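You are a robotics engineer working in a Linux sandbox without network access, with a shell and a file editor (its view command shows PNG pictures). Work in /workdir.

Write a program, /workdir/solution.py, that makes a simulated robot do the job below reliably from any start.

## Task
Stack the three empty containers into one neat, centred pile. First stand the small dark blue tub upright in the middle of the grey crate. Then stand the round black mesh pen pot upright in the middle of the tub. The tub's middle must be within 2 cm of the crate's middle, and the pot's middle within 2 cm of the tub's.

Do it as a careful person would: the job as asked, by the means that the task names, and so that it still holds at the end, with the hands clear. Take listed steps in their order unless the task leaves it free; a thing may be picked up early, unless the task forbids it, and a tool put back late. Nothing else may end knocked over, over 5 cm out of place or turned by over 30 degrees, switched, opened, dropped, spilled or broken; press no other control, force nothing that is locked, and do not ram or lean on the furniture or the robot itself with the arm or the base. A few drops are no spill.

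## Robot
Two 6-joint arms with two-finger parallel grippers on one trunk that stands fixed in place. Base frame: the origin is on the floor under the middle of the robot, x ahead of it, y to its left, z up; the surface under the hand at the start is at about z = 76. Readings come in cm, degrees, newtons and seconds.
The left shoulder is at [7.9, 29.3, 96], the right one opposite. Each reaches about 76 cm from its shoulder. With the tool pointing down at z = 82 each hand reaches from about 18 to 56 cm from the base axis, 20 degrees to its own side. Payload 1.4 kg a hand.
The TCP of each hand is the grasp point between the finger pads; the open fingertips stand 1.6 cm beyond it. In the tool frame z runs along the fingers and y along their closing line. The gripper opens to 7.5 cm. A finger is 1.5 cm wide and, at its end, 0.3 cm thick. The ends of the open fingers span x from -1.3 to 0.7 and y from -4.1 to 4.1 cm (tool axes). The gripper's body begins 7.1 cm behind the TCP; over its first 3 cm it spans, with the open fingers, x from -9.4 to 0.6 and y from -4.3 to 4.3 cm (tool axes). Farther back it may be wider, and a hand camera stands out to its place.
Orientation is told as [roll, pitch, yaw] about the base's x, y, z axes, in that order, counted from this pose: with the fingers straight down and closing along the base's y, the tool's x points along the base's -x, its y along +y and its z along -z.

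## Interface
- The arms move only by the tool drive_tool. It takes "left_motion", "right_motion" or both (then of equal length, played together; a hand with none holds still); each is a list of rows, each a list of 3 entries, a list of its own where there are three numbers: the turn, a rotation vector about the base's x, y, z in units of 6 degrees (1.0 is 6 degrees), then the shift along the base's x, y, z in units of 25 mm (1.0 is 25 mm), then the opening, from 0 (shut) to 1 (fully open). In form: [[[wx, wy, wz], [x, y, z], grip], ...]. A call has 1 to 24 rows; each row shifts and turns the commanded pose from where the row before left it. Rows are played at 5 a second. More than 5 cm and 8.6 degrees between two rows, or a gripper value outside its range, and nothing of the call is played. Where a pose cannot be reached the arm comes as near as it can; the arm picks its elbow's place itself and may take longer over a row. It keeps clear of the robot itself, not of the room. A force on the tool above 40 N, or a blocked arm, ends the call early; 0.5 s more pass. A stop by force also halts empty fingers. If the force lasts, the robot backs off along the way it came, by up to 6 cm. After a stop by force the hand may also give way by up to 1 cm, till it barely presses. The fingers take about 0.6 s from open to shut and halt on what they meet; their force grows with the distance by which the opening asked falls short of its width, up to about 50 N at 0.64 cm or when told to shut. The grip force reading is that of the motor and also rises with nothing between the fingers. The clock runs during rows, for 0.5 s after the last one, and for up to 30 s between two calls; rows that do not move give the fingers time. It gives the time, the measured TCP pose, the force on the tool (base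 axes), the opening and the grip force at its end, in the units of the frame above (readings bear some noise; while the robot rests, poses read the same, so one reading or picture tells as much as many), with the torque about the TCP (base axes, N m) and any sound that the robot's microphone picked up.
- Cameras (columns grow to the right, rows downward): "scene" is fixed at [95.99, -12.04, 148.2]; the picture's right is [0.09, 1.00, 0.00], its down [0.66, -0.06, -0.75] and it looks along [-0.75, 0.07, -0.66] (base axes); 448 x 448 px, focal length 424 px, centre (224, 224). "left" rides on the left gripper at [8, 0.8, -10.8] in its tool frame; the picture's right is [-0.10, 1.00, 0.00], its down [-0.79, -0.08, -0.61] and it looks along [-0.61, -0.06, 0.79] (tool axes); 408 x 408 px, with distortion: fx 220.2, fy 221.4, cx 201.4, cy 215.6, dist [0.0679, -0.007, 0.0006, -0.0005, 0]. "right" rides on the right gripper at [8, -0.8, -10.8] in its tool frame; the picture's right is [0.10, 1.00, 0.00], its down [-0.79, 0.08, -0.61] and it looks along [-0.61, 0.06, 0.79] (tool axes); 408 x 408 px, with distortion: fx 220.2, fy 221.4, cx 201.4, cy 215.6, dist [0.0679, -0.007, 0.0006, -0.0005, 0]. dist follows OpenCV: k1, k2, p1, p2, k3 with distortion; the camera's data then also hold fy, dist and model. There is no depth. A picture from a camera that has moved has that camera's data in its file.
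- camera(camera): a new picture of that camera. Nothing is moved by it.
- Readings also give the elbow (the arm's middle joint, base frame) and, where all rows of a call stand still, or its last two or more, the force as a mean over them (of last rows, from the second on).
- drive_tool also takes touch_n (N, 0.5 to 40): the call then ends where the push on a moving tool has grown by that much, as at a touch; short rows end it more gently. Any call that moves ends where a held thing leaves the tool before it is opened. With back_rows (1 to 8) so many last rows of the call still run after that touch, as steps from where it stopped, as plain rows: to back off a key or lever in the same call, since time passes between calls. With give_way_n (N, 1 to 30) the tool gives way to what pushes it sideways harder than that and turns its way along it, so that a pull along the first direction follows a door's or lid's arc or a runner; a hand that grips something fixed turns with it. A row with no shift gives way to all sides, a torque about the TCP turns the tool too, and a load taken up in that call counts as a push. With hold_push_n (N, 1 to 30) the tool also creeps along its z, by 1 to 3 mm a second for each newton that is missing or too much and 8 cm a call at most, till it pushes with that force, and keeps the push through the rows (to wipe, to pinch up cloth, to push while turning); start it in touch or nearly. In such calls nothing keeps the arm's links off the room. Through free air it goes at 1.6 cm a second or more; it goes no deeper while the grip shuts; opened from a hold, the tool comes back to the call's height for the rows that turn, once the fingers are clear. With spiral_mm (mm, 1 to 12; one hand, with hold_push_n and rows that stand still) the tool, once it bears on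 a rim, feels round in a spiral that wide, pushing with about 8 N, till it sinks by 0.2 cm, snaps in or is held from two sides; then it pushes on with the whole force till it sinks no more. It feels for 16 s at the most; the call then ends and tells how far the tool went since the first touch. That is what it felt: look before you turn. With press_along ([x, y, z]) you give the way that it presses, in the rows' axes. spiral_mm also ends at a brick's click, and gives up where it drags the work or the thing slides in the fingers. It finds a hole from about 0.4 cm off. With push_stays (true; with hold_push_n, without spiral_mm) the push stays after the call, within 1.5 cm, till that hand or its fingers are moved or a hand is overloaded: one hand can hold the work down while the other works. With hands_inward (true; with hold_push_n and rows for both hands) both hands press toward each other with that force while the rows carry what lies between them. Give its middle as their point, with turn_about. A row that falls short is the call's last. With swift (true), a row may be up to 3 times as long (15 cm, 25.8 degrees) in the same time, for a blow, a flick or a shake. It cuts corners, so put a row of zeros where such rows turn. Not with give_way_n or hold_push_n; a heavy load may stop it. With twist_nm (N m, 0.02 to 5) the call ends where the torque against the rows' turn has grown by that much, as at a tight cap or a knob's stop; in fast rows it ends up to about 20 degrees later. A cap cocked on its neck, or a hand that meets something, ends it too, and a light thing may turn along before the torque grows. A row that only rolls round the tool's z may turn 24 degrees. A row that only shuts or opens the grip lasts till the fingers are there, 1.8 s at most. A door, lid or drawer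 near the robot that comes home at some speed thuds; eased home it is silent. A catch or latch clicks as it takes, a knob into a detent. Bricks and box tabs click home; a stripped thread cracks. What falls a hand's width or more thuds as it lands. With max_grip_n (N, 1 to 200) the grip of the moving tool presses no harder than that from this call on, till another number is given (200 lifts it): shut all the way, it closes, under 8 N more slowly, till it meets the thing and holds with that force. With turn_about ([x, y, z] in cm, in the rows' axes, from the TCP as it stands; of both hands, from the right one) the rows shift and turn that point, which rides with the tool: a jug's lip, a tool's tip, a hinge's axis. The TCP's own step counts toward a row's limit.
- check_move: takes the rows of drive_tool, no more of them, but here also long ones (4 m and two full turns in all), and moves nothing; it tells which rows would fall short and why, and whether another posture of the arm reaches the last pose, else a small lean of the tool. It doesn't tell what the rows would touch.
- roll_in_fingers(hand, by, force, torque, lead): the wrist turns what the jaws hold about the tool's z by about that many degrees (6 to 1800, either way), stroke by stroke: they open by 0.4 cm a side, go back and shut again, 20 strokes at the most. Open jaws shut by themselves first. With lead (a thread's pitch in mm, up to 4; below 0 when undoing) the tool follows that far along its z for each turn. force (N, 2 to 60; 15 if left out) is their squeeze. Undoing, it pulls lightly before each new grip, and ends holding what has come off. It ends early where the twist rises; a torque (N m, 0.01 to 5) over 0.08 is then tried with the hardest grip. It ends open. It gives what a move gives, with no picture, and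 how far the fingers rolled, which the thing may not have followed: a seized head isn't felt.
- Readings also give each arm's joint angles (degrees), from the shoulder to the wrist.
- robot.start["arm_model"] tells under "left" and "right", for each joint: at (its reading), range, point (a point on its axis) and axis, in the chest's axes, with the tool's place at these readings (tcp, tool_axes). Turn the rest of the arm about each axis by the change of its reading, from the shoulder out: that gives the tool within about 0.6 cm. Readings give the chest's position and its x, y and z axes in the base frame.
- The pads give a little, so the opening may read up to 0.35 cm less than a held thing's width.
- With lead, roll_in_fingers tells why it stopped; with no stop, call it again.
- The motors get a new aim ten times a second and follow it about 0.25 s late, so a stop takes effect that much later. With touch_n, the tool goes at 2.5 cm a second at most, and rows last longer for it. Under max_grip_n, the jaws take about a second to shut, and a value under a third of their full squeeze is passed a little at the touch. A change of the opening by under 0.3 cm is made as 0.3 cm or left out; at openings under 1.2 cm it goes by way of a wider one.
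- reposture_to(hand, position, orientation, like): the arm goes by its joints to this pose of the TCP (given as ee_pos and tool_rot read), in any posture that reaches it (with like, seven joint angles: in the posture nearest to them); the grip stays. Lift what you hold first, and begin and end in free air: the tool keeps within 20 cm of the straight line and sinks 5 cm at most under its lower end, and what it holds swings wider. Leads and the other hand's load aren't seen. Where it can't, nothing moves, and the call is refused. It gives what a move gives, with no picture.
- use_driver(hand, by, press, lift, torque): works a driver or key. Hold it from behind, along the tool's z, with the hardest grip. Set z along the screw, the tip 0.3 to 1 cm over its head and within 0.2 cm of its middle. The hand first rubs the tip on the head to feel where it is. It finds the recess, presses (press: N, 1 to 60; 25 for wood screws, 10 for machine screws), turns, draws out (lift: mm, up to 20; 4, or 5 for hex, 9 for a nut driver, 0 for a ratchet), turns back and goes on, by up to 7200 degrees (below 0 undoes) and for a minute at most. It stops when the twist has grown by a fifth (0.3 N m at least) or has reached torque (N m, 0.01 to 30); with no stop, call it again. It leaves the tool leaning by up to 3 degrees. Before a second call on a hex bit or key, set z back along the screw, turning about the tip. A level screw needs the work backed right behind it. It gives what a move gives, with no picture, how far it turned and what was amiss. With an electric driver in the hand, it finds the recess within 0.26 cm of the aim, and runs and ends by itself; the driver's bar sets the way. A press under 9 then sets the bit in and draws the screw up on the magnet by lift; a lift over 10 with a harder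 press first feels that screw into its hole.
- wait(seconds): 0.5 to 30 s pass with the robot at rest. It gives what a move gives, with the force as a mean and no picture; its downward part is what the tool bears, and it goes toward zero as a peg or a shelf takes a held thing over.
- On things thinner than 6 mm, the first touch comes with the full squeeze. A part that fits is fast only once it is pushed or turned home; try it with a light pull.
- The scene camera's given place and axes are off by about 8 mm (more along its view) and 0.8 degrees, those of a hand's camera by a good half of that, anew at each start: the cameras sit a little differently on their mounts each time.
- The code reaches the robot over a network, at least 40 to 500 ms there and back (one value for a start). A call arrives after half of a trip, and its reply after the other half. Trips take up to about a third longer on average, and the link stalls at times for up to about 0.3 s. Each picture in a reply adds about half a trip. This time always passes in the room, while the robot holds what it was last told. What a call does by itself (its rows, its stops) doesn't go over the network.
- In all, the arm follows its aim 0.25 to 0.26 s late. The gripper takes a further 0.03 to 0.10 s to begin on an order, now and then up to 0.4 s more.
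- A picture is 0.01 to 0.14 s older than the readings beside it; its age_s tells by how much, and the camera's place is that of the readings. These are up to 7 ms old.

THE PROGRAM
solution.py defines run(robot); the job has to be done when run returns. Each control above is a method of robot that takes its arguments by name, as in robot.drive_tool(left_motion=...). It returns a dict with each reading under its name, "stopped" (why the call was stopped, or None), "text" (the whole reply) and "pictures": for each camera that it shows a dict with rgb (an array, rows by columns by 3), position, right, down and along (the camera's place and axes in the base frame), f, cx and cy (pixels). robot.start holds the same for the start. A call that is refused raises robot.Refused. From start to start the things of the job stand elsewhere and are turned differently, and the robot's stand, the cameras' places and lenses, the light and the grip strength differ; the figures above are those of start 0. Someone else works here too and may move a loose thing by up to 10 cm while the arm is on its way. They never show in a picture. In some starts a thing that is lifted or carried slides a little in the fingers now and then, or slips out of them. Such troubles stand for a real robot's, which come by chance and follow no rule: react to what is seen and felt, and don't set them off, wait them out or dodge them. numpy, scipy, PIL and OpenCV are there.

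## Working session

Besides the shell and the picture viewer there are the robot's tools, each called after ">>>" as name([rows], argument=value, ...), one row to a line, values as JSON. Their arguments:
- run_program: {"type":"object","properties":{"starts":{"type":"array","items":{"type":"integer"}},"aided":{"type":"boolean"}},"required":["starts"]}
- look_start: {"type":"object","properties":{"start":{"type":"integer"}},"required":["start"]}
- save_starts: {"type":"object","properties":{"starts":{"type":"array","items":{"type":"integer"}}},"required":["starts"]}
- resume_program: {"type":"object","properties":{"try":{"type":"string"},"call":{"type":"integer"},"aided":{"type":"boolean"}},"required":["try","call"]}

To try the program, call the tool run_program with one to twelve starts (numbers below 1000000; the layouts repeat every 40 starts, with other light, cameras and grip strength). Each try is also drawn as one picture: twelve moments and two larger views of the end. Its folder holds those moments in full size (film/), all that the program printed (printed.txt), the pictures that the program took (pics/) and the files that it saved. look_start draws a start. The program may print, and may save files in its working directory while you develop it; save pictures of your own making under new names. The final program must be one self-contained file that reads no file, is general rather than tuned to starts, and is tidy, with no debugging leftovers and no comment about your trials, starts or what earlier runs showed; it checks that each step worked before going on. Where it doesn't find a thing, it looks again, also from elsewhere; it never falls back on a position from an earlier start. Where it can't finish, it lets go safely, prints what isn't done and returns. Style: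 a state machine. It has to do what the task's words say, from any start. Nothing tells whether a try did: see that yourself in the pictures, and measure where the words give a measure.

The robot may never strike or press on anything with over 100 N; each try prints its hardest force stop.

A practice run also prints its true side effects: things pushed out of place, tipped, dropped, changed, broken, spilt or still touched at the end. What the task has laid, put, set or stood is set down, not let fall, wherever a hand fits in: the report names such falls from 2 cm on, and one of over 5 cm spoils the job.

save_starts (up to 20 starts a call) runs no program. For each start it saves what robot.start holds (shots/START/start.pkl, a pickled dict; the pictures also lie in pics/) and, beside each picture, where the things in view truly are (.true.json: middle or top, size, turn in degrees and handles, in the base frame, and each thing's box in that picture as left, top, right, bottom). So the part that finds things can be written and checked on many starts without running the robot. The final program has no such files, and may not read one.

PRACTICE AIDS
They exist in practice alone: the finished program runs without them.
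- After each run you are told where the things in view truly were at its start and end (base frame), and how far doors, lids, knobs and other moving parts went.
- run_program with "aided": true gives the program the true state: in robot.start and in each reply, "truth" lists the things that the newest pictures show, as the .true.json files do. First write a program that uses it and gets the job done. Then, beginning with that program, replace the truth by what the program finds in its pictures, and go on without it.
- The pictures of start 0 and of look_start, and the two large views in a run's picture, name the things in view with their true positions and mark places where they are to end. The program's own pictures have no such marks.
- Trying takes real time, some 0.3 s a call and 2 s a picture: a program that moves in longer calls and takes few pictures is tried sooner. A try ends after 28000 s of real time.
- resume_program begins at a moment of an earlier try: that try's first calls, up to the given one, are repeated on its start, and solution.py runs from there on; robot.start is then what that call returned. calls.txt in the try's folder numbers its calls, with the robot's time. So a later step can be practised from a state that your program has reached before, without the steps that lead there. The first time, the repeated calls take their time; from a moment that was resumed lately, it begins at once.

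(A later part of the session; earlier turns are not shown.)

```bash
cd /workdir && cat src/a_geom.py src/b_arm.py src/c_plan.py
```

```text
"""Stands the tub in the middle of the crate, then the pen pot in the middle of the tub.

Models of the containers are fitted to the edges in the pictures of the scene and hand cameras; the same fit
tells where a hand truly is and how a held thing sits in it. A container is carried by a pinch on its wall,
along a path planned round the others. The state machine at the end looks after each step whether it worked.
"""

import contextlib
import itertools
from collections import namedtuple

import cv2
import numpy as np
from scipy.optimize import minimize
from scipy.spatial.transform import Rotation

# ------------------------------------------------------------------ geometry (cm, degrees)

TABLE_Z = 76.0
SIDES = ("left", "right")
TOOL_DOWN = np.diag([-1.0, 1.0, -1.0])


def frame(position=(0, 0, 0), axes=np.eye(3)):
    """4 x 4 poses from positions and rotation matrices; leading axes broadcast."""
    position, axes = np.asarray(position, float), np.asarray(axes, float)
    pose = np.zeros(np.broadcast_shapes(position.shape[:-1], axes.shape[:-2]) + (4, 4))
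    pose[..., :3, :3], pose[..., :3, 3], pose[..., 3, 3] = axes, position, 1
    return pose


def turn(axis, degrees):
    """Poses that turn about one of the axes x, y, z."""
    i = "xyz".index(axis)
    j, k = (i + 1) % 3, (i + 2) % 3
    angle = np.radians(degrees)
    pose = frame(np.zeros(np.shape(angle) + (3,)))
    pose[..., j, j] = pose[..., k, k] = np.cos(angle)
    pose[..., k, j], pose[..., j, k] = np.sin(angle), -np.sin(angle)
    return pose


def moved(pose, points):
    return points @ np.swapaxes(pose[..., :3, :3], -1, -2) + pose[..., None, :3, 3]


def placed(pose, balls):
    return np.c_[moved(pose, balls[:, :3]), balls[:, 3]]


def raised(pose, height):
    return frame((0, 0, height)) @ pose


def standing(x, y, z, yaw):
    return frame((x, y, z)) @ turn("z", yaw)


def yaw_of(pose):
    return np.degrees(np.arctan2(pose[1, 0], pose[0, 0]))


def gap_between(a, b):
    """Shift and turn (a rotation vector) that lead from pose a to pose b, in base axes."""
    return b[:3, 3] - a[:3, 3], Rotation.from_matrix(b[:3, :3] @ a[:3, :3].T).as_rotvec(degrees=True)


def tool_pose(coords):
    """Tool poses from x, y, z, roll, pitch, yaw as the robot tells them."""
    c = np.asarray(coords, float)
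    return frame(c[..., :3]) @ turn("z", c[..., 5]) @ turn("y", c[..., 4]) @ turn("x", c[..., 3]) @ frame(axes=TOOL_DOWN)


def tool_coords(pose):
    return np.r_[pose[:3, 3], Rotation.from_matrix(pose[:3, :3] @ TOOL_DOWN).as_euler("xyz", degrees=True)]


def outline(half_x, half_y, radius, z, step):
    """Points round a level rounded rectangle, and their outward normals."""
    points, normals = [], []
    for quarter, (out, along) in enumerate([(half_x, half_y), (half_y, half_x)] * 2):
        axes = turn("z", 90 * quarter)[:3, :3]
        count = round(2 * (along - radius) / step)
        for i in range(count):
            points.append(axes @ (out, ((2 * i + 1) / count - 1) * (along - radius), z))
            normals.append(axes[:, 0])
        count = round(np.pi / 2 * radius / step)
        for i in range(count):
            normal = turn("z", 90 * (i + 0.5) / count)[:3, 0]
            points.append(axes @ ((out - radius, along - radius, z) + radius * normal))
            normals.append(axes @ normal)
    return np.array(points), np.array(normals)


# ------------------------------------------------------------------ the containers

# How an edge looks: weights of the steps, from outside to inside, in brightness, in brightness
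# either way, in colour away from the table's orange, and in colour toward blue.
LIGHT_GREY = (1.0, 0.0, 1.0, -1.0)
DARK_GREY = (-0.35, 0.6, 1.2, -2.0)
DARK_BLUE = (-0.25, 0.25, 1.1, 1.4)
LIT = (1.0, 0.0, 0.0, 0.0)


def edges(points, outward, look, tangents=None):
    """Rows of point, outward direction, tangent and look. Edges are level unless tangents are given."""
    tangents = np.cross(outward, (0, 0, 1)) if tangents is None else tangents
    return np.hstack([np.broadcast_to(part, (len(points), np.shape(part)[-1])) for part in (points, outward, tangents, look)])


class Container:
    """An open container. Its frame lies under the middle of its foot, x along its length."""

    yaws = range(0, 180, 3)
    least_support = 0.47  # the share of its edges that a picture must confirm

    def __init__(self, name, length, width, height, corner, taper, wall, floor):
        self.name, self.half, self.height = name, np.array([length, width]) / 2, height
        self.corner, self.taper, self.wall, self.floor = corner, taper, wall, floor
        levels = [self.ring(z, step=2.5)[0] for z in np.linspace(0, height, 4)]
        self.balls = np.c_[np.vstack(levels), np.zeros(sum(map(len, levels)))]
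        self.fine_rim = self.ring(height, step=0.15)

    def ring(self, z, inset=0.0, step=1.0):
        inset += self.taper * (1 - z / self.height)
        return outline(*(self.half - inset), self.corner - inset, z, step)

    def beside_wall(self, points):
        """Level distance of points in its frame from the wall's middle, below 0 inside."""
        x = np.abs(points[..., 0]) - (self.half[0] - self.corner)
        y = np.abs(points[..., 1]) - (self.half[1] - self.corner)
        outside = np.hypot(np.maximum(x, 0), np.maximum(y, 0)) + np.minimum(np.maximum(x, y), 0) - self.corner
        return outside + self.wall / 2 + self.taper * np.clip(1 - points[..., 2] / self.height, 0, 1)

    def distance(self, points):
        """Distance of points in its frame from its walls, below 0 within them."""
        side, above = np.abs(self.beside_wall(points)) - self.wall / 2, points[..., 2] - self.height
        return np.hypot(np.maximum(side, 0), np.maximum(above, 0)) + np.minimum(np.maximum(side, above), 0)

    def surrounds(self, pose, point):
        return self.beside_wall(moved(np.linalg.inv(pose), point[None]))[0] < 0

    def same_place(self, a, b, within=1.2):
        twist = (yaw_of(a) - yaw_of(b) + 90) % 180 - 90 if len(self.yaws) > 1 else 0
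        return np.linalg.norm(a[:3, 3] - b[:3, 3]) < within and abs(twist) < 4 * within

    def faces(self, eye, points, normals):
        """Whether the wall's outer face at these points is turned toward the eye."""
        return ((eye - points) * (normals - (0, 0, self.taper / self.height))).sum(-1) > 0

    def flanks(self, eye, look):
        """The two upright edges of its silhouette."""
        points, normals = self.fine_rim
        front = self.faces(eye, points, normals)
        flanks = [np.zeros((0, 13))]
        for i in np.nonzero(front != np.roll(front, 1))[0]:
            down = -self.taper * normals[i] - (0, 0, self.height)
            shares = np.linspace(0.12, 0.88, int(self.height))[:, None]
            flanks.append(edges(points[i] + shares * down, normals[i], look, down / np.linalg.norm(down)))
        return np.vstack(flanks)

    def hides(self, eye, points):
        """Which of the points in its frame lie behind its walls or under its floor."""
        rays = eye - points
        first, last = (np.clip((z - points[:, 2]) / np.maximum(rays[:, 2], 1e-3), 0, 1) for z in (0, self.height))
        side = self.beside_wall(points + np.linspace(first, last, 10)[..., None] * rays)
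        meets, leaves = side.min(0) < self.wall / 2 - 0.1, side.max(0) > -self.wall / 2 - 0.1
        return meets & (leaves | (points[:, 2] < 0.1)) & (last > 0.002)


class Crate(Container):
    least_support = 0.38

    def __init__(self):
        super().__init__("crate", 40.0, 30.0, 17.0, corner=2.0, taper=0.0, wall=1.0, floor=1.2)
        inner, normals = self.ring(self.height, self.wall, 1.2)
        hole, sides = outline(1.25, 1.25, 0, self.floor, 1.25)
        grid = [(4.256 * (i - 3.5), 4.82 * (j - 2), 0) for i in range(8) for j in range(5)]
        self.rings = [edges(*self.ring(self.height, 0, 1.2), LIGHT_GREY), edges(inner, -normals, LIT),
                      np.vstack([edges(hole + place, -sides, LIGHT_GREY) for place in grid])]
        self.foot = edges(*self.ring(0, 0.4, 1.2), LIGHT_GREY)

    def edges(self, eye):
        outer, inner, holes = self.rings
        shown = [holes[~self.hides(eye, holes[:, :3])], self.flanks(eye, LIGHT_GREY),
                 self.foot[self.faces(eye, self.foot[:, :3], self.foot[:, 3:6])]]
        return np.vstack(shown + [outer, inner] * int(eye[2] > self.height + 2))


class Tub(Container):
    def __init__(self):
        super().__init__("tub", 21.5, 12.7, 9.1, corner=2.0, taper=0.82, wall=0.25, floor=0.3)
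        self.rings = [edges(*self.ring(z, 0, 0.5), DARK_BLUE) for z in (self.height, 0)]

    def edges(self, eye):
        rim, foot = self.rings
        near = self.faces(eye, rim[:, :3], rim[:, 3:6])
        return np.vstack([rim[~near], edges(rim[near, :3], rim[near, 3:6], LIT), self.flanks(eye, DARK_BLUE),
                          foot[self.faces(eye, foot[:, :3], foot[:, 3:6])]])


class Pot(Container):
    yaws = [0]

    def __init__(self):
        super().__init__("pot", 8.0, 8.0, 9.8, corner=4.0, taper=0.0, wall=0.35, floor=0.3)
        inner, normals = self.ring(9.5, 0.5, 0.4)
        self.rings = [edges(*self.ring(9.5, -0.15, 0.4), DARK_GREY), edges(inner, -normals, DARK_GREY),
                      edges(*self.ring(0.5, -0.1, 0.4), DARK_GREY)]
        # The wire bands at its rim and foot: middle line, half section, and which of their two outlines show.
        self.bands = [(self.ring(9.5, 0.18, 0.4), np.array([0.17, 0.17, 0.36]), (1, -1)),
                      (self.ring(0.52, 0.18, 0.4), np.array([0.18, 0.18, 0.54]), (1,))]

    def edges(self, eye):
        shown = [self.flanks(eye, DARK_GREY)]
        for (points, normals), section, signs in self.bands:
            tangents = np.cross(normals, (0, 0, 1))
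            across = np.cross(eye - points, tangents) * np.sign(eye[2] - points[:, 2:])
            across /= np.linalg.norm(across * section, axis=1, keepdims=True)
            shown += [edges(points + s * across * section**2, s * across, DARK_GREY, tangents) for s in signs]
        return np.vstack(shown)


STACK = CRATE, TUB, POT = Crate(), Tub(), Pot()


# ------------------------------------------------------------------ the arms

FULL_OPENING = 7.5
ELBOW_SLACK = 0.8  # reach that is left unused: an arm that is nearly straight reads its friction as a great force


class Trouble(Exception):
    """A step did not go as it should."""


def hand_balls(opening):
    """Balls (x, y, z, radius) that fill a hand, in its tool frame. The fingertips come first."""
    tips = [(0.2, 1.2, 0.3), (-0.8, 1.2, 0.3), (0.1, -0.4, 0.6), (-1.4, -0.4, 0.6), (0, -2, 1), (-2.3, -2, 1)]
    roots = [(0, -4.5, 1.6), (-4.5, -4.5, 1.6), (0, -7, 2.3), (-4.5, -7, 2.3), (-8.8, -7, 2.3)]
    balls = [(x, s * (opening / 2 + thick - 0.45), z, 0.45) for x, z, thick in tips + roots for s in (-1, 1)]
    balls += [(x, y, -8.5, 1.1) for x in (-0.5, -4.4, -8.3) for y in (-3.4, 0, 3.4)]
    balls += [(-4.4, 0, z, 3.2) for z in (-11, -15, -19)] + [(-8.5, 0, -16.6, 3.5)]
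    balls += [(x, 0, -12, 0.9) for x in (0.5, 2.5, 4.5, 6.5)] + [(8.9, y, -12, 1.8) for y in (-0.8, 0.8)]
    return np.array(balls)


TIP_BALLS = 12


class Fingers:
    """The fingers as the hand's own camera sees them, in the tool frame."""

    INNER = np.array([(0.55, 0, 1.47), (-0.73, 0, 1.37), (-2.23, 0, -0.5), (-4.12, 0, -3.5)])
    OUTER = np.array([(0.55, 0.18, 1.47), (0.55, 0.42, 0), (0.55, 0.94, -2), (0.55, 2.04, -4.5)])
    ROOT = np.array([(0.55, 3.1, -6.6), (-6.3, 0, -7)])

    def __init__(self, opening):
        self.hulls, pieces = [], []
        for mirror in np.array([(1, 1, 1), (1, -1, 1)]):
            inner, outer, root = ((part + (0, opening / 2, 0)) * mirror for part in (self.INNER, self.OUTER, self.ROOT))
            self.hulls.append(np.c_[np.vstack([inner, outer, root]), np.full(10, 0.22)])
            for line, outward in ((inner, (0, -1, 0.3)), (outer, (0, 1, 0.3))):
                for a, b in zip(line, line[1:]):
                    length = np.linalg.norm(b - a)
                    points = np.linspace(a, b, int(4 * length) + 2)[1:-1]
                    pieces.append(edges(points, mirror * outward, DARK_GREY, (b - a) / length))
        self.rows = np.vstack(pieces)

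    def edges(self, eye):
        return self.rows


class Arm:
    """One arm: its kinematics, its readings and how far they are off."""

    def __init__(self, robot, side):
        self.robot, self.side = robot, side
        model = robot.start["arm_model"][side]
        point, tool = np.array(model["point"]), frame(model["tcp"], np.transpose(model["tool_axes"]))
        self.base = np.r_[point[0, :2], point[1, 2]] + robot.start["chest position"]
        self.shoulder_out = np.linalg.norm(point[1, :2] - point[0, :2])
        self.upper, self.fore = np.linalg.norm(point[3] - point[1]), np.linalg.norm(point[4] - point[3])
        wrist = point[6] + tool[:3, 2] * (tool[:3, 2] @ (point[5] - point[6]))
        self.neck = np.linalg.norm(wrist - point[4])
        self.wrist = moved(np.linalg.inv(tool), wrist[None])[0]
        self.pitch_limit, self.roll_limit = model["range"][4][1], model["range"][6][1]
        self.shift, self.twist = np.zeros(3), np.eye(3)
        self.mount = None  # the camera's pose in the tool frame
        self.travel = np.inf  # how far it has moved since its camera last told where it is
        self.command = self.read = self.reading(robot.start)
        self.grip, self.opening = 1.0, robot.start[side + "_width"]

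    def reading(self, reply):
        return tool_pose(np.r_[reply[self.side + "_ee_pos"], reply[self.side + "_tool_rot"]])

    def note(self, reply):
        shift, rotation = gap_between(self.read, self.reading(reply))
        way = np.linalg.norm(np.r_[shift, 0.3 * rotation])
        self.read, self.opening = self.reading(reply), reply[self.side + "_width"]
        self.travel, self.shift = self.travel + way, self.shift * np.exp(-way / 60)

    @property
    def pose(self):
        """Where the tool is believed to be."""
        return frame(self.read[:3, 3] + self.shift, self.read[:3, :3] @ self.twist)

    def believe(self, pose):
        self.travel = 0.0
        self.shift, self.twist = pose[:3, 3] - self.read[:3, 3], self.read[:3, :3].T @ pose[:3, :3]

    def as_read(self, poses):
        return frame(poses[..., :3, 3] - self.shift, poses[..., :3, :3] @ self.twist.T)

    def posture(self, poses):
        """For tool poses as read: the reach to spare (cm, or 3 degrees of a joint for each) and the joints' places."""
        wrist = moved(poses, self.wrist[None])[..., 0, :] - self.base
        radius = np.hypot(wrist[..., 0], wrist[..., 1])
        out, up = wrist * (1, 1, 0) / radius[..., None], np.array([0, 0, 1.0])
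        pitch = np.arctan2((poses[..., :3, 2] * out).sum(-1), poses[..., 2, 2]) % (2 * np.pi)
        ahead = radius - self.shoulder_out - self.neck * np.sin(pitch)
        above = wrist[..., 2] - self.neck * np.cos(pitch)
        span = np.hypot(ahead, above)
        bend = np.arccos(np.clip((span**2 - self.upper**2 - self.fore**2) / (2 * self.upper * self.fore), -1, 1))
        lean = np.arctan2(ahead, above) - np.arctan2(self.fore * np.sin(bend), self.upper + self.fore * np.cos(bend))
        wrist_pitch = np.degrees(pitch - lean - bend) - 13.8
        across = np.cos(pitch)[..., None] * out - np.sin(pitch)[..., None] * up
        roll = np.degrees(np.arctan2((poses[..., :3, 1] * across).sum(-1), (poses[..., :3, 0] * across).sum(-1)))
        spare = np.minimum.reduce([self.upper + self.fore - ELBOW_SLACK - span, radius - 17, span - 18,
                                   (self.pitch_limit - abs(wrist_pitch)) / 3, (self.roll_limit - abs(roll)) / 3])
        shoulder = self.base + self.shoulder_out * out
        elbow = shoulder + self.upper * (np.sin(lean)[..., None] * out + np.cos(lean)[..., None] * up)
        return spare, (shoulder, elbow, shoulder + ahead[..., None] * out + above[..., None] * up)

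    def spare_reach(self, poses):
        return self.posture(self.as_read(poses))[0]

    def link_balls(self, pose):
        """Balls round the upper arm and the forearm with the tool at that pose, in the base frame."""
        shoulder, elbow, end = self.posture(self.as_read(pose))[1]
        places = np.vstack([np.linspace(shoulder - (0, 0, 5), elbow, 8), np.linspace(elbow, end, 7)])
        return np.c_[places, np.full(len(places), 4.8)]

    def eased(self, command):
        """The command, leaned outward about the TCP by as little as brings it well within reach."""
        x, y = command[:2, 3] - self.base[:2]
        bearing = np.degrees(np.arctan2(y, x))
        leans = turn("z", bearing) @ turn("y", -np.arange(13)) @ turn("z", -bearing)
        options = frame(command[:3, 3], leans[:, :3, :3] @ command[:3, :3])
        return options[np.minimum(self.posture(options)[0], 0).argmax()]

    def follow(self, poses, step=3.5):
        """Drives through the tool poses, at most step cm a row."""
        self.command_through(self.as_read(np.array(poses)), step)
        if not self.is_at(poses[-1], 3.5):
            raise Trouble(f"the {self.side} arm fell short")

    def nudge(self, goal, step=1.0, **options):
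        """Adds what lies between the tool and a nearby goal to the command, and so keeps what makes up for the sag."""
        shift, rotation = gap_between(self.pose, goal)
        axes = Rotation.from_rotvec(rotation, degrees=True).as_matrix() @ self.command[:3, :3]
        self.command_through([frame(self.command[:3, 3] + shift, axes)], step, **options)

    def is_at(self, goal, within):
        shift, rotation = gap_between(self.pose, goal)
        return np.linalg.norm(shift) < within and np.linalg.norm(rotation) < 5 * within

    def settle(self, goal, within=0.3):
        """Takes up what the soft joints leave between the tool and a nearby goal in free air."""
        if not self.is_at(goal, 6):
            raise Trouble(f"the {self.side} hand is not near where it should be")
        for _ in range(3):
            if not self.is_at(goal, within):
                self.nudge(goal)

    def command_through(self, commands, step, **options):
        rows = []
        for command in map(self.eased, commands):
            shift, rotation = gap_between(self.command, command)
            count = int(max(1, np.ceil(np.linalg.norm(shift) / step), np.ceil(np.linalg.norm(rotation) / 7)))
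            rows += [[(rotation / count / 6).tolist(), (shift / count / 2.5).tolist(), self.grip]] * count
            self.command = command
        for first in range(0, len(rows), 24):
            if not self.play(rows[first:first + 24], **options):
                break

    def set_opening(self, opening):
        if self.grip != opening / FULL_OPENING:
            self.grip = opening / FULL_OPENING
            self.play([[[0, 0, 0], [0, 0, 0], self.grip]] * 3)

    def pinches_wall(self):
        return self.grip == 0 and 0.1 < self.opening < 1.6

    def play(self, rows, **options):
        """Plays rows and tells whether all of them were within reach."""
        try:
            reply = self.robot.drive_tool(**{self.side + "_motion": rows}, **options)
        except self.robot.Refused as refusal:
            self.command = self.read
            raise Trouble(f"the {self.side} arm refused a move: {refusal}") from refusal
        self.note(reply)
        reached = "out of reach" not in reply["text"]
        if reply["stopped"] or not reached:
            self.command = self.read
        if reply["stopped"]:
            raise Trouble(f"the {self.side} arm {reply['stopped']}")
        return reached


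# ------------------------------------------------------------------ planning

STRADDLE = 3.6  # opening with which the fingers go down on both sides of a wall
LET_GO = 2.2  # opening with which they leave it
SLIDE_ROOM = 3.0  # extra room under a carried thing, should it slide in the fingers


def clearances(poses, balls, obstacles):
    """The room that each ball has at each tool pose."""
    return obstacles(moved(poses, balls[:, :3])) - balls[:, 3]


def plan_path(arm, goal, balls, obstacles):
    """A smooth path of tool poses to the goal that keeps clear and in reach."""
    ends = np.array([tool_coords(arm.pose), tool_coords(goal)])
    scale = np.array([1, 1, 1, 2.5, 2.5, 5])

    def margins(coords):
        poses = tool_pose(coords)
        return clearances(poses, balls, obstacles), arm.spare_reach(poses)

    def spread(corners, spacing):
        lengths = np.r_[0, np.cumsum(np.linalg.norm(np.diff(corners / scale, axis=0), axis=1) + 1e-6)]
        stops = np.linspace(0, lengths[-1], int(lengths[-1] / spacing) + 3)
        return np.transpose([np.interp(stops, lengths, column) for column in corners.T])

    def least_margin(path):
        room, spare = margins(spread(path, 0.4))
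        return min(room.min(), spare.min() + 0.5)

    def cost(flat):
        inner = flat.reshape(-1, 6)
        nudges = np.vstack([np.zeros(6), 1e-3 * np.eye(6)])
        room, spare = margins((inner + nudges[:, None]) * scale)
        risk = 4 * (np.maximum(3.5 - room, 0) ** 4).sum(-1) ** 0.75 + 6 * np.maximum(2.5 - spare, 0) ** 2
        steps = np.diff(np.vstack([ends[0] / scale, inner, ends[1] / scale]), axis=0)
        slope = 2 * (steps[:-1] - steps[1:]) * 2 + (risk[1:] - risk[0]).T / 1e-3
        return 2 * (steps**2).sum() + risk[0].sum(), slope.ravel()

    room, spare = margins(ends)
    at_start, at_goal = np.minimum(room.min(-1), spare + 0.5)
    at_ends = min(at_start, at_goal, 3.0)
    best, best_margin = spread(ends, 2.5), least_margin(ends)
    lowest = (moved(tool_pose(ends), balls[:, :3])[..., 2] - balls[:, 3]).min(-1)
    top = TABLE_Z + CRATE.height
    for height in (0, top + 3, top + 7) if best_margin < 2.7 else ():
        over = ends + np.maximum(height - lowest, 0)[:, None] * np.eye(6)[2]
        first = spread(np.array([ends[0], over[0], over[1], ends[1]]), 2.0)
        if margins(spread(first, 0.4))[0].min() < min(at_ends, 0.5) - 0.2 and height < top + 7:
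            continue
        found = minimize(cost, (first[1:-1] / scale).ravel(), jac=True, method="L-BFGS-B", options={"maxiter": 80})
        path = np.vstack([ends[0], found.x.reshape(-1, 6) * scale, ends[1]])
        if least_margin(path) > best_margin - 0.1:
            best, best_margin = path, least_margin(path)
            if best_margin > at_ends - 0.3:
                break
    if best_margin < min(0.2, at_start - 0.3):
        raise Trouble(f"no clear way for the {arm.side} arm")
    return tool_pose(best[1:])


def wall_grips(thing):
    """Tool poses in the thing's frame that pinch its wall, and how poor a grip each is.

    A deep grip outlasts a slide, and one at the middle of a wall does not let the weight swing the thing."""
    if thing is POT:
        spots = [(bearing, thing.half[0] - 0.2, 0, 0) for bearing in range(0, 360, 10)]
    else:
        spots = [(bearing, thing.half[1], along, 0.4 * abs(along)) for bearing in (0, 180) for along in (-4, -2, -1, 0, 1, 2, 4)]
        spots += [(bearing, thing.half[0], 0, 0.7) for bearing in (90, 270)]
    pinches = []
    for (depth, cost), tilt in itertools.product({2.6: 0, 1.9: 0.35, 1.2: 1.0}.items(), range(0, 46, 5)):
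        hand = turn("y", -tilt) @ frame(axes=TOOL_DOWN)
        sides = [moved(hand, side) for side in (Fingers.INNER[1:], Fingers.OUTER)]
        middle = np.mean([np.interp(0.7 * depth, side[:, 2], side[:, 0]) for side in sides])
        pinches += [(turn("z", facing) @ frame((-middle, 0, -depth)) @ hand, cost + 0.006 * abs(tilt - 20)) for facing in (0, 180)]
    draft = turn("x", -np.degrees(np.arctan2(thing.taper, thing.height)))
    walls = [(turn("z", bearing) @ frame((along, out - thing.wall / 2, thing.height)) @ draft, cost) for bearing, out, along, cost in spots]
    pairs = list(itertools.product(walls, pinches))
    return np.array([wall[0] @ pinch[0] for wall, pinch in pairs]), np.array([wall[1] + pinch[1] for wall, pinch in pairs])


def before_rim(thing, grip, height):
    """The grip, drawn back out of the thing's mouth until the TCP is that far beyond its rim."""
    return raised(grip, thing.height + height - grip[2, 3])


def working_margins(arm, poses, opening, obstacles):
    """For tool poses at a wall: the least room or reach to spare, there and on the way up from there."""
    balls, margins = hand_balls(opening), np.full(len(poses), 3.0)
    allowance = 0.8 * (np.arange(len(balls)) < TIP_BALLS)
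    for height in (0, 3, 6):
        margins = np.minimum(margins, arm.spare_reach(raised(poses, height)) + 0.25 * height)
        usable = margins > 0
        room = (clearances(raised(poses[usable], height), balls, obstacles) + allowance).min(-1)
        margins[usable] = np.minimum(margins[usable], room)
    return margins


Transfer = namedtuple("Transfer", "merit margin arm thing grip base spot")


def plan_transfer(world, thing, base, spots):
    """The best arm, grip and spot to carry the thing to. Spots are (pose, cost), in the frame of a base container if given."""
    grips, costs = wall_grips(thing)
    camera_room = clearances(grips, hand_balls(STRADDLE)[-6:], thing.distance).min(-1) + 1
    options = []
    for arm in world.arms.values():
        obstacles, picks = world.obstacles(arm, leave_out=thing, other_parked=True), world.places[thing] @ grips
        at_pick = np.minimum(working_margins(arm, picks, STRADDLE, obstacles), camera_room)
        usable = np.nonzero(at_pick >= min(at_pick.max(), 0.3))[0]
        for spot, cost in spots:
            drops = world.places.get(base, np.eye(4)) @ spot @ grips[usable]
            margins = np.minimum(at_pick[usable], working_margins(arm, drops, LET_GO, obstacles))
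            swing = np.linalg.norm(drops[:, :3, :3] - picks[usable, :3, :3], axis=(1, 2))
            merits = np.minimum(margins, 2.2) + 0.2 * margins - costs[usable] - cost - 0.1 * swing
            best = merits.argmax()
            options.append(Transfer(merits[best], margins[best], arm, thing, grips[usable[best]], base, spot))
    return max(options, key=lambda option: option.merit, default=None)


def table_spots(world, thing, home):
    """Bare spots on the table near the thing's home, clear of the other containers and no nearer to the robot than they."""
    rims = {other: moved(place, other.balls[:, :3]) for other, place in {**world.places, thing: home}.items()}
    nearest = min(rim[:, 0].min() for rim in rims.values())
    spots = []
    for x, y in itertools.product((-5, -2.5, 0, 2.5), (-6, -3, 0, 3, 6)):
        spot, points = frame((x, y, 0)) @ home, rims[thing] + (x, y, 0)
        room = min(other.beside_wall(moved(np.linalg.inv(place), points)).min()
                   for other, place in world.places.items() if other is not thing)
        if room > 3 and points[:, 0].min() >= nearest and world.bare_table(thing, spot):
            spots.append((spot, 0.03 * np.hypot(x, y)))
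    return spots


def release_pose(arm, thing, hold, rest, obstacles):
    """The tool pose that stands the held thing at rest. It turns or leans a little where the hand needs the room."""
    yaws, yaw_cost = (np.arange(-60, 61, 5), 0.004) if thing is POT else (np.arange(-15, 16, 3), 0.1)
    yaws, leans = (grid.ravel() for grid in np.meshgrid(yaws, np.arange(-24, 25, 2)))
    poses = rest @ turn("z", yaws) @ np.linalg.inv(hold) @ turn("y", leans)
    margins = working_margins(arm, poses, LET_GO, obstacles)
    return poses[(np.minimum(margins, 1.0) - yaw_cost * abs(yaws) - 0.07 * abs(leans)).argmax()]


def lookout(arm, point):
    """A tool pose high above the table from which the hand's camera has the point in view."""
    offset = point[:2] - arm.base[:2]
    distance, yaw = np.linalg.norm(offset), np.degrees(np.arctan2(offset[1], offset[0]))
    poses = tool_pose([[*(arm.base[:2] + radius / distance * offset), 106, 0, -18, yaw]
                       for radius in np.linspace(max(distance - 7, 22), 22, 30)])
    return poses[np.argmax(arm.spare_reach(poses) > 2)]


def parking(arm):
    return tool_pose([28, 1.07 * arm.base[1], 107, 0, -18, 0])
```

```bash
cd /workdir && cat src/f_job.py
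```

```text
# ------------------------------------------------------------------ the job

NEAT = 1.2  # a container farther off its base's middle is set again
GOOD_ENOUGH = 1.6  # the same once it has been set again twice, or is the base for the next
MOST_TROUBLES = 15
MOST_GRIPS = 14
SEARCH_POINTS = [(48, 12), (48, -12), (45, 45), (45, -45), (68, 25), (68, -25), (30, 65), (30, -65)]


class Stacking:
    """The state machine. Each state is a method that returns the next state, or None at the end."""

    def __init__(self, robot):
        self.world = World(robot)
        self.transfer = None  # the move in hand
        self.origin = None  # where the held thing was picked up
        self.homes = {}  # where each container last stood on the table
        self.settings = {TUB: 0, POT: 0}
        self.troubles = self.troubles_with_load = self.grips = self.plans = self.searches = 0

    def run(self):
        state = self.survey
        while state:
            try:
                state = state()
            except Trouble as trouble:
                print(f"{state.__name__}: {trouble}")
                self.troubles += 1
                state = self.recover if self.troubles <= MOST_TROUBLES else self.give_up

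    # ---- helpers

    def path_to(self, arm, goal):
        balls = hand_balls(arm.opening)
        if self.world.held and self.world.held[0] is arm:
            _, thing, hold = self.world.held
            below = thing.balls[thing.balls[:, 2] == 0] - (0, 0, SLIDE_ROOM, 0)
            balls = np.vstack([balls, placed(hold, thing.balls), placed(hold, below)])
        return plan_path(arm, goal, balls, self.world.obstacles(arm))

    def go(self, arm, goal):
        if not arm.is_at(goal, 2):
            arm.follow(self.path_to(arm, goal))

    def park(self, but=None):
        for arm in self.world.arms.values():
            if arm is not but:
                self.go(arm, parking(arm))

    def look_down_at(self, point, arm, seek):
        self.park(but=arm)
        self.go(arm, lookout(arm, point))
        arm.set_opening(FULL_OPENING)
        self.world.look([arm], seek)

    def look_at_load(self, seek=()):
        arm, thing, _ = self.world.held
        self.world.look([arm], seek)
        if not (arm.pinches_wall() and self.world.fit.shows(thing)):
            raise Trouble(f"the {thing.name} is not in the fingers")
        if self.transfer.base and not self.world.fit.shows(CRATE):
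            raise Trouble("the crate is not where it was")

    def offset(self, thing):
        """How far the thing's middle is from the middle of its base; infinite if it does not stand in it."""
        base, places = STACK[STACK.index(thing) - 1], self.world.places
        if not {thing, base} <= set(places) - self.world.missing:
            return np.inf
        x, y, z = places[thing][:3, 3] - places[base][:3, 3]
        return np.hypot(x, y) if abs(z - base.floor) < 0.1 else np.inf

    def next_thing(self):
        for thing in (TUB, POT):
            settled = self.settings[thing] > 2 or (thing is TUB and self.transfer and self.transfer.thing is POT)
            if self.offset(thing) > (GOOD_ENOUGH if settled else NEAT):
                return thing
        return None

    def plan_stacking(self, thing):
        """The transfer onto its base or, where that leaves only poor grips, first to a spot that gives a good one."""
        world, base = self.world, STACK[STACK.index(thing) - 1]
        yaws = dict.fromkeys(range(0, 360, 15), 0) if thing is POT else {0: 0, 90: 0.4, 180: 0, 270: 0.4}
        spots = [(standing(0, 0, base.floor, yaw), cost) for yaw, cost in yaws.items()]
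        best, place = plan_transfer(world, thing, base, spots), world.places[thing]
        if best.merit < 1.7 and place[2, 3] < TABLE_Z + 0.1 and self.grips < MOST_GRIPS // 2:
            to_beat = best.merit + 0.5
            for spot, cost in table_spots(world, thing, place):
                first = plan_transfer(world, thing, None, [(spot, 0)])
                world.places[thing] = spot
                merit = min(first.merit + 0.5, plan_transfer(world, thing, base, spots).merit) - cost
                world.places[thing] = place
                if merit > to_beat:
                    best, to_beat = first, merit
        return best

    def resting_pose(self):
        return self.world.places.get(self.transfer.base, np.eye(4)) @ self.transfer.spot

    def hover_pose(self, height):
        """The release pose, raised until the held thing's lowest point is that high above its floor."""
        arm, thing, hold = self.world.held
        rest = self.resting_pose()
        pose = release_pose(arm, thing, hold, rest, self.world.obstacles(arm))
        return raised(pose, height + rest[2, 3] - moved(pose @ hold, thing.balls[:, :3])[:, 2].min())

    def rise_clear(self, arm, thing):
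        """Draws the open fingers straight up until they are above the thing's rim."""
        rim = self.world.places[thing][2, 3] + thing.height
        above = raised(arm.pose, max(rim + 4.8 - arm.pose[2, 3], 0))
        for _ in range(3):
            if arm.pose[2, 3] < above[2, 3] - 1:
                arm.nudge(above)

    def let_go(self, floor):
        """Opens the fingers and takes the thing to stand on that floor, right under where it was held."""
        arm, thing, hold = self.world.held
        place = arm.pose @ hold
        self.world.held, self.world.places[thing] = None, standing(*place[:2, 3], floor, yaw_of(place))
        arm.set_opening(LET_GO)
        self.rise_clear(arm, thing)

    def unload(self):
        """Lowers what is still held straight down until it meets something, and lets go. It must then be found again."""
        arm, thing, hold = self.world.held
        place = arm.pose @ hold
        floor = self.world.floor_under(thing, place[:3, 3])
        if arm.pinches_wall():
            with contextlib.suppress(Trouble):
                arm.nudge(raised(arm.pose, floor - place[2, 3] - 0.5), step=0.5, touch_n=15)
        self.world.missing.add(thing)
        self.let_go(floor)

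    def free_hand(self):
        """Gets the working hand off and away from the thing."""
        arm, thing = self.transfer.arm, self.transfer.thing
        if self.world.held:
            self.unload()
        if arm.grip == 0:
            arm.set_opening(LET_GO)
        with contextlib.suppress(Trouble):
            self.rise_clear(arm, thing)

    # ---- states

    def survey(self):
        """Raises both hands out of the way, learns how their cameras sit and finds the containers."""
        self.park()
        for arm in self.world.arms.values():
            arm.set_opening(FULL_OPENING)
            self.world.calibrate(arm)
        self.world.look(self.world.arms.values(), STACK)
        return self.decide

    def search(self):
        """Looks for the missing containers from another place."""
        if self.searches == len(SEARCH_POINTS):
            return self.give_up
        point = np.array(SEARCH_POINTS[self.searches])
        self.searches += 1
        self.look_down_at(point, self.world.arms["left" if point[1] > 0 else "right"], self.world.missing)
        return self.decide

    def decide(self):
        """Picks the next thing to move, the place for it, the arm and the grip."""
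        world, places = self.world, self.world.places
        if world.missing:
            return self.search
        self.plans += 1
        self.homes.update({thing: place for thing, place in places.items() if place[2, 3] < TABLE_Z + 0.1})
        thing = self.next_thing()
        if thing is None:
            return self.finish
        if self.grips >= MOST_GRIPS or self.plans > 3 * MOST_GRIPS:
            return self.give_up
        if thing is TUB and places[POT][2, 3] > TABLE_Z + 0.1:
            transfer = plan_transfer(world, POT, None, table_spots(world, POT, self.homes[POT]) if POT in self.homes else [])
        else:
            transfer = self.plan_stacking(thing)
        if transfer is None or transfer.margin < 0.3:
            raise Trouble("no grip is within reach for the next move")
        self.transfer = transfer
        return self.approach

    def approach(self):
        """Brings the open fingers over the wall, and starts over if the thing is no longer where it was."""
        world, arm, thing, grip = self.world, self.transfer.arm, self.transfer.thing, self.transfer.grip
        planned = world.places[thing]
        self.park(but=arm)
        arm.set_opening(STRADDLE)
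        self.go(arm, planned @ before_rim(thing, grip, 5.3))
        for _ in range(4):
            before = world.places[thing]
            if not (world.look([arm], [thing]) and thing.same_place(planned, world.places[thing], 1.5)):
                return self.decide
            above = world.places[thing] @ before_rim(thing, grip, 3.5)
            if thing.same_place(before, world.places[thing], 0.6) and arm.is_at(above, 0.7):
                return self.grasp
            arm.settle(above)
        raise Trouble(f"the hand does not come to rest over the {thing.name}")

    def grasp(self):
        """Goes down astride the wall and pinches it."""
        world, arm, thing, grip = self.world, self.transfer.arm, self.transfer.thing, self.transfer.grip
        self.grips += 1
        planned = world.places[thing]
        arm.nudge(planned @ grip, touch_n=min(15 + 3 * self.troubles, 30))
        if not (world.look([arm], [thing]) and thing.same_place(planned, world.places[thing])):
            raise Trouble(f"the {thing.name} is not between the fingers")
        arm.settle(world.places[thing] @ grip, 0.35)
        arm.set_opening(0)
        if not arm.pinches_wall():
            raise Trouble(f"the fingers missed the {thing.name}")
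        world.held = arm, thing, np.linalg.inv(grip)
        self.origin = world.places.pop(thing)
        self.troubles_with_load = self.searches = 0
        return self.lift

    def lift(self):
        """Lifts the thing a little and sees how it sits in the fingers; after a trouble, also where the others are."""
        self.transfer.arm.nudge(raised(self.transfer.arm.pose, 3.5))
        self.look_at_load(STACK[:STACK.index(self.transfer.thing)] if self.troubles_with_load else ())
        if self.world.missing or self.troubles_with_load > 2 or (self.transfer.base is TUB and self.offset(TUB) > GOOD_ENOUGH):
            self.transfer = self.transfer._replace(base=None, spot=self.origin)
        return self.carry

    def carry(self):
        """Carries the thing to just above the rim that it goes down into, looks, and goes on to near the floor."""
        world, base = self.world, self.transfer.base
        arm, thing, hold = world.held
        path = self.path_to(arm, self.hover_pose(3))
        if base:
            planned = world.places[base]
            lowest = moved(path @ hold, thing.balls[:, :3])[..., 2].min(-1)
            high = np.nonzero(lowest > planned[2, 3] + base.height + 2.5)[0]
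            if len(high):
                arm.follow(path[:high[-1] + 1], step=3)
                self.look_at_load([base])
                if world.missing or not base.same_place(planned, world.places[base]):
                    raise Trouble(f"the {base.name} is not where it was")
                path = self.path_to(arm, self.hover_pose(3))
        arm.follow(path, step=2)
        self.look_at_load()
        return self.align

    def align(self):
        """Centres the thing just above its floor, by what the cameras show."""
        arm = self.transfer.arm
        for _ in range(3):
            arm.settle(self.hover_pose(1.3), 0.25)
            self.look_at_load()
            if arm.is_at(self.hover_pose(1.3), 0.5):
                return self.set_down
        if not arm.is_at(self.hover_pose(1.3), 1.5):
            raise Trouble("the hand does not come to rest over the place")
        return self.set_down

    def set_down(self):
        """Lowers the thing onto its floor, pressing no more than the joints' lag calls for, and lets go."""
        arm, thing, hold = self.world.held
        rest = self.resting_pose()
        level = (rest @ np.linalg.inv(hold))[2, 3]
        allowed = arm.pose[2, 3] - level + 1.0
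        while arm.pose[2, 3] > level + 0.1 and allowed > 0.1:
            drop = min(arm.pose[2, 3] - level + 0.1, allowed)
            arm.nudge(raised(arm.pose, -drop), step=0.5)
            allowed -= drop
        self.settings[thing] += self.transfer.base is not None
        self.let_go(rest[2, 3])
        return self.inspect

    def inspect(self):
        """Looks from above at where the thing has come to stand."""
        arm, thing = self.transfer.arm, self.transfer.thing
        if self.transfer.base:
            self.look_down_at(self.world.places[CRATE][:3, 3], arm, STACK[:STACK.index(thing) + 1])
        else:
            self.world.look([arm], [thing])
        return self.decide

    def finish(self):
        """Takes the hands away and checks the pile once more."""
        self.park()
        self.world.look(self.world.arms.values(), STACK)
        if self.next_thing():
            return self.decide
        print(f"Done: the tub is {self.offset(TUB):.1f} cm off the crate's middle, the pot {self.offset(POT):.1f} cm off the tub's.")
        return None

    def recover(self):
        """Goes on with what is still held; else draws back and looks where things are."""
        if self.transfer is None:
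            return self.survey
        arm, thing = self.transfer.arm, self.transfer.thing
        self.troubles_with_load += 1
        if self.world.held and arm.pinches_wall() and self.troubles_with_load <= 4:
            return self.lift
        self.free_hand()
        self.look_down_at(self.world.places[thing][:3, 3], arm, STACK[:STACK.index(thing) + 1])
        return self.decide

    def give_up(self):
        """Lets go safely, takes the hands away and tells what is left undone."""
        if self.transfer:
            with contextlib.suppress(Trouble):
                self.free_hand()
        with contextlib.suppress(Trouble):
            self.park()
            self.world.look([], STACK)
        for base, thing in zip(STACK, STACK[1:]):
            if self.offset(thing) > GOOD_ENOUGH:
                print(f"Not done: the {thing.name} is not seen standing in the middle of the {base.name}.")
        return None


def run(robot):
    Stacking(robot).run()
```

```bash
cd /workdir && cut -c1-170 runs/021_start1017/calls.txt | tail -42; ls runs/021_start1017/pics | grep png | tail -30 | tr '\n' ' '; cat dev/mont.py
```

```text
46 114.0 s camera
47 117.3 s drive_tool
48 117.5 s camera
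49 117.9 s camera
50 123.0 s drive_tool
51 123.2 s camera
52 123.6 s camera
53 127.2 s drive_tool
54 128.8 s drive_tool
55 128.9 s camera
56 129.3 s camera
57 137.9 s drive_tool
58 140.8 s drive_tool
59 141.0 s camera
60 141.3 s camera
61 148.4 s drive_tool
62 148.6 s camera
63 148.9 s camera
64 152.9 s drive_tool
65 153.2 s camera
66 153.5 s camera
67 164.2 s drive_tool
68 164.4 s camera
69 164.8 s camera
70 168.2 s drive_tool
71 169.1 s drive_tool
72 170.0 s drive_tool
73 170.2 s camera
74 170.6 s camera
75 174.1 s drive_tool
76 175.2 s drive_tool
77 176.1 s drive_tool
78 178.0 s drive_tool
79 180.1 s drive_tool
80 183.1 s drive_tool
81 184.9 s drive_tool
82 185.1 s camera
83 185.4 s camera
84 196.6 s drive_tool
85 196.8 s camera
86 197.2 s camera
87 197.5 s camera
030_left.png 033_scene.png 034_left.png 039_scene.png 040_left.png 049_scene.png 050_left.png 055_scene.png 056_right.png 058_scene.png 059_right.png 061_scene.png 062_right.png 065_scene.png 066_right.png 070_scene.png 071_right.png 073_scene.png 074_right.png 076_scene.png 077_right.png 080_scene.png 081_right.png 085_scene.png 086_right.png 095_scene.png 096_right.png 099_scene.png 100_left.png 101_right.png import sys,numpy as np
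from PIL import Image, ImageDraw
def mont(files,out,cols=4,size=448,labels=None):
    rows=(len(files)+cols-1)//cols
    M=Image.new('RGB',(cols*size,rows*size))
    for k,f in enumerate(files):
        im=(Image.open(f) if isinstance(f,str) else Image.fromarray(f)).convert('RGB').resize((size,size),Image.LANCZOS)
        ImageDraw.Draw(im).text((3,3),labels[k] if labels else (f[-28:] if isinstance(f,str) else str(k)),fill=(255,255,0))
        M.paste(im,((k%cols)*size,(k//cols)*size))
    M.save(out)
if __name__=='__main__':
    mont(sys.argv[4:],sys.argv[1],int(sys.argv[2]),int(sys.argv[3]))
```

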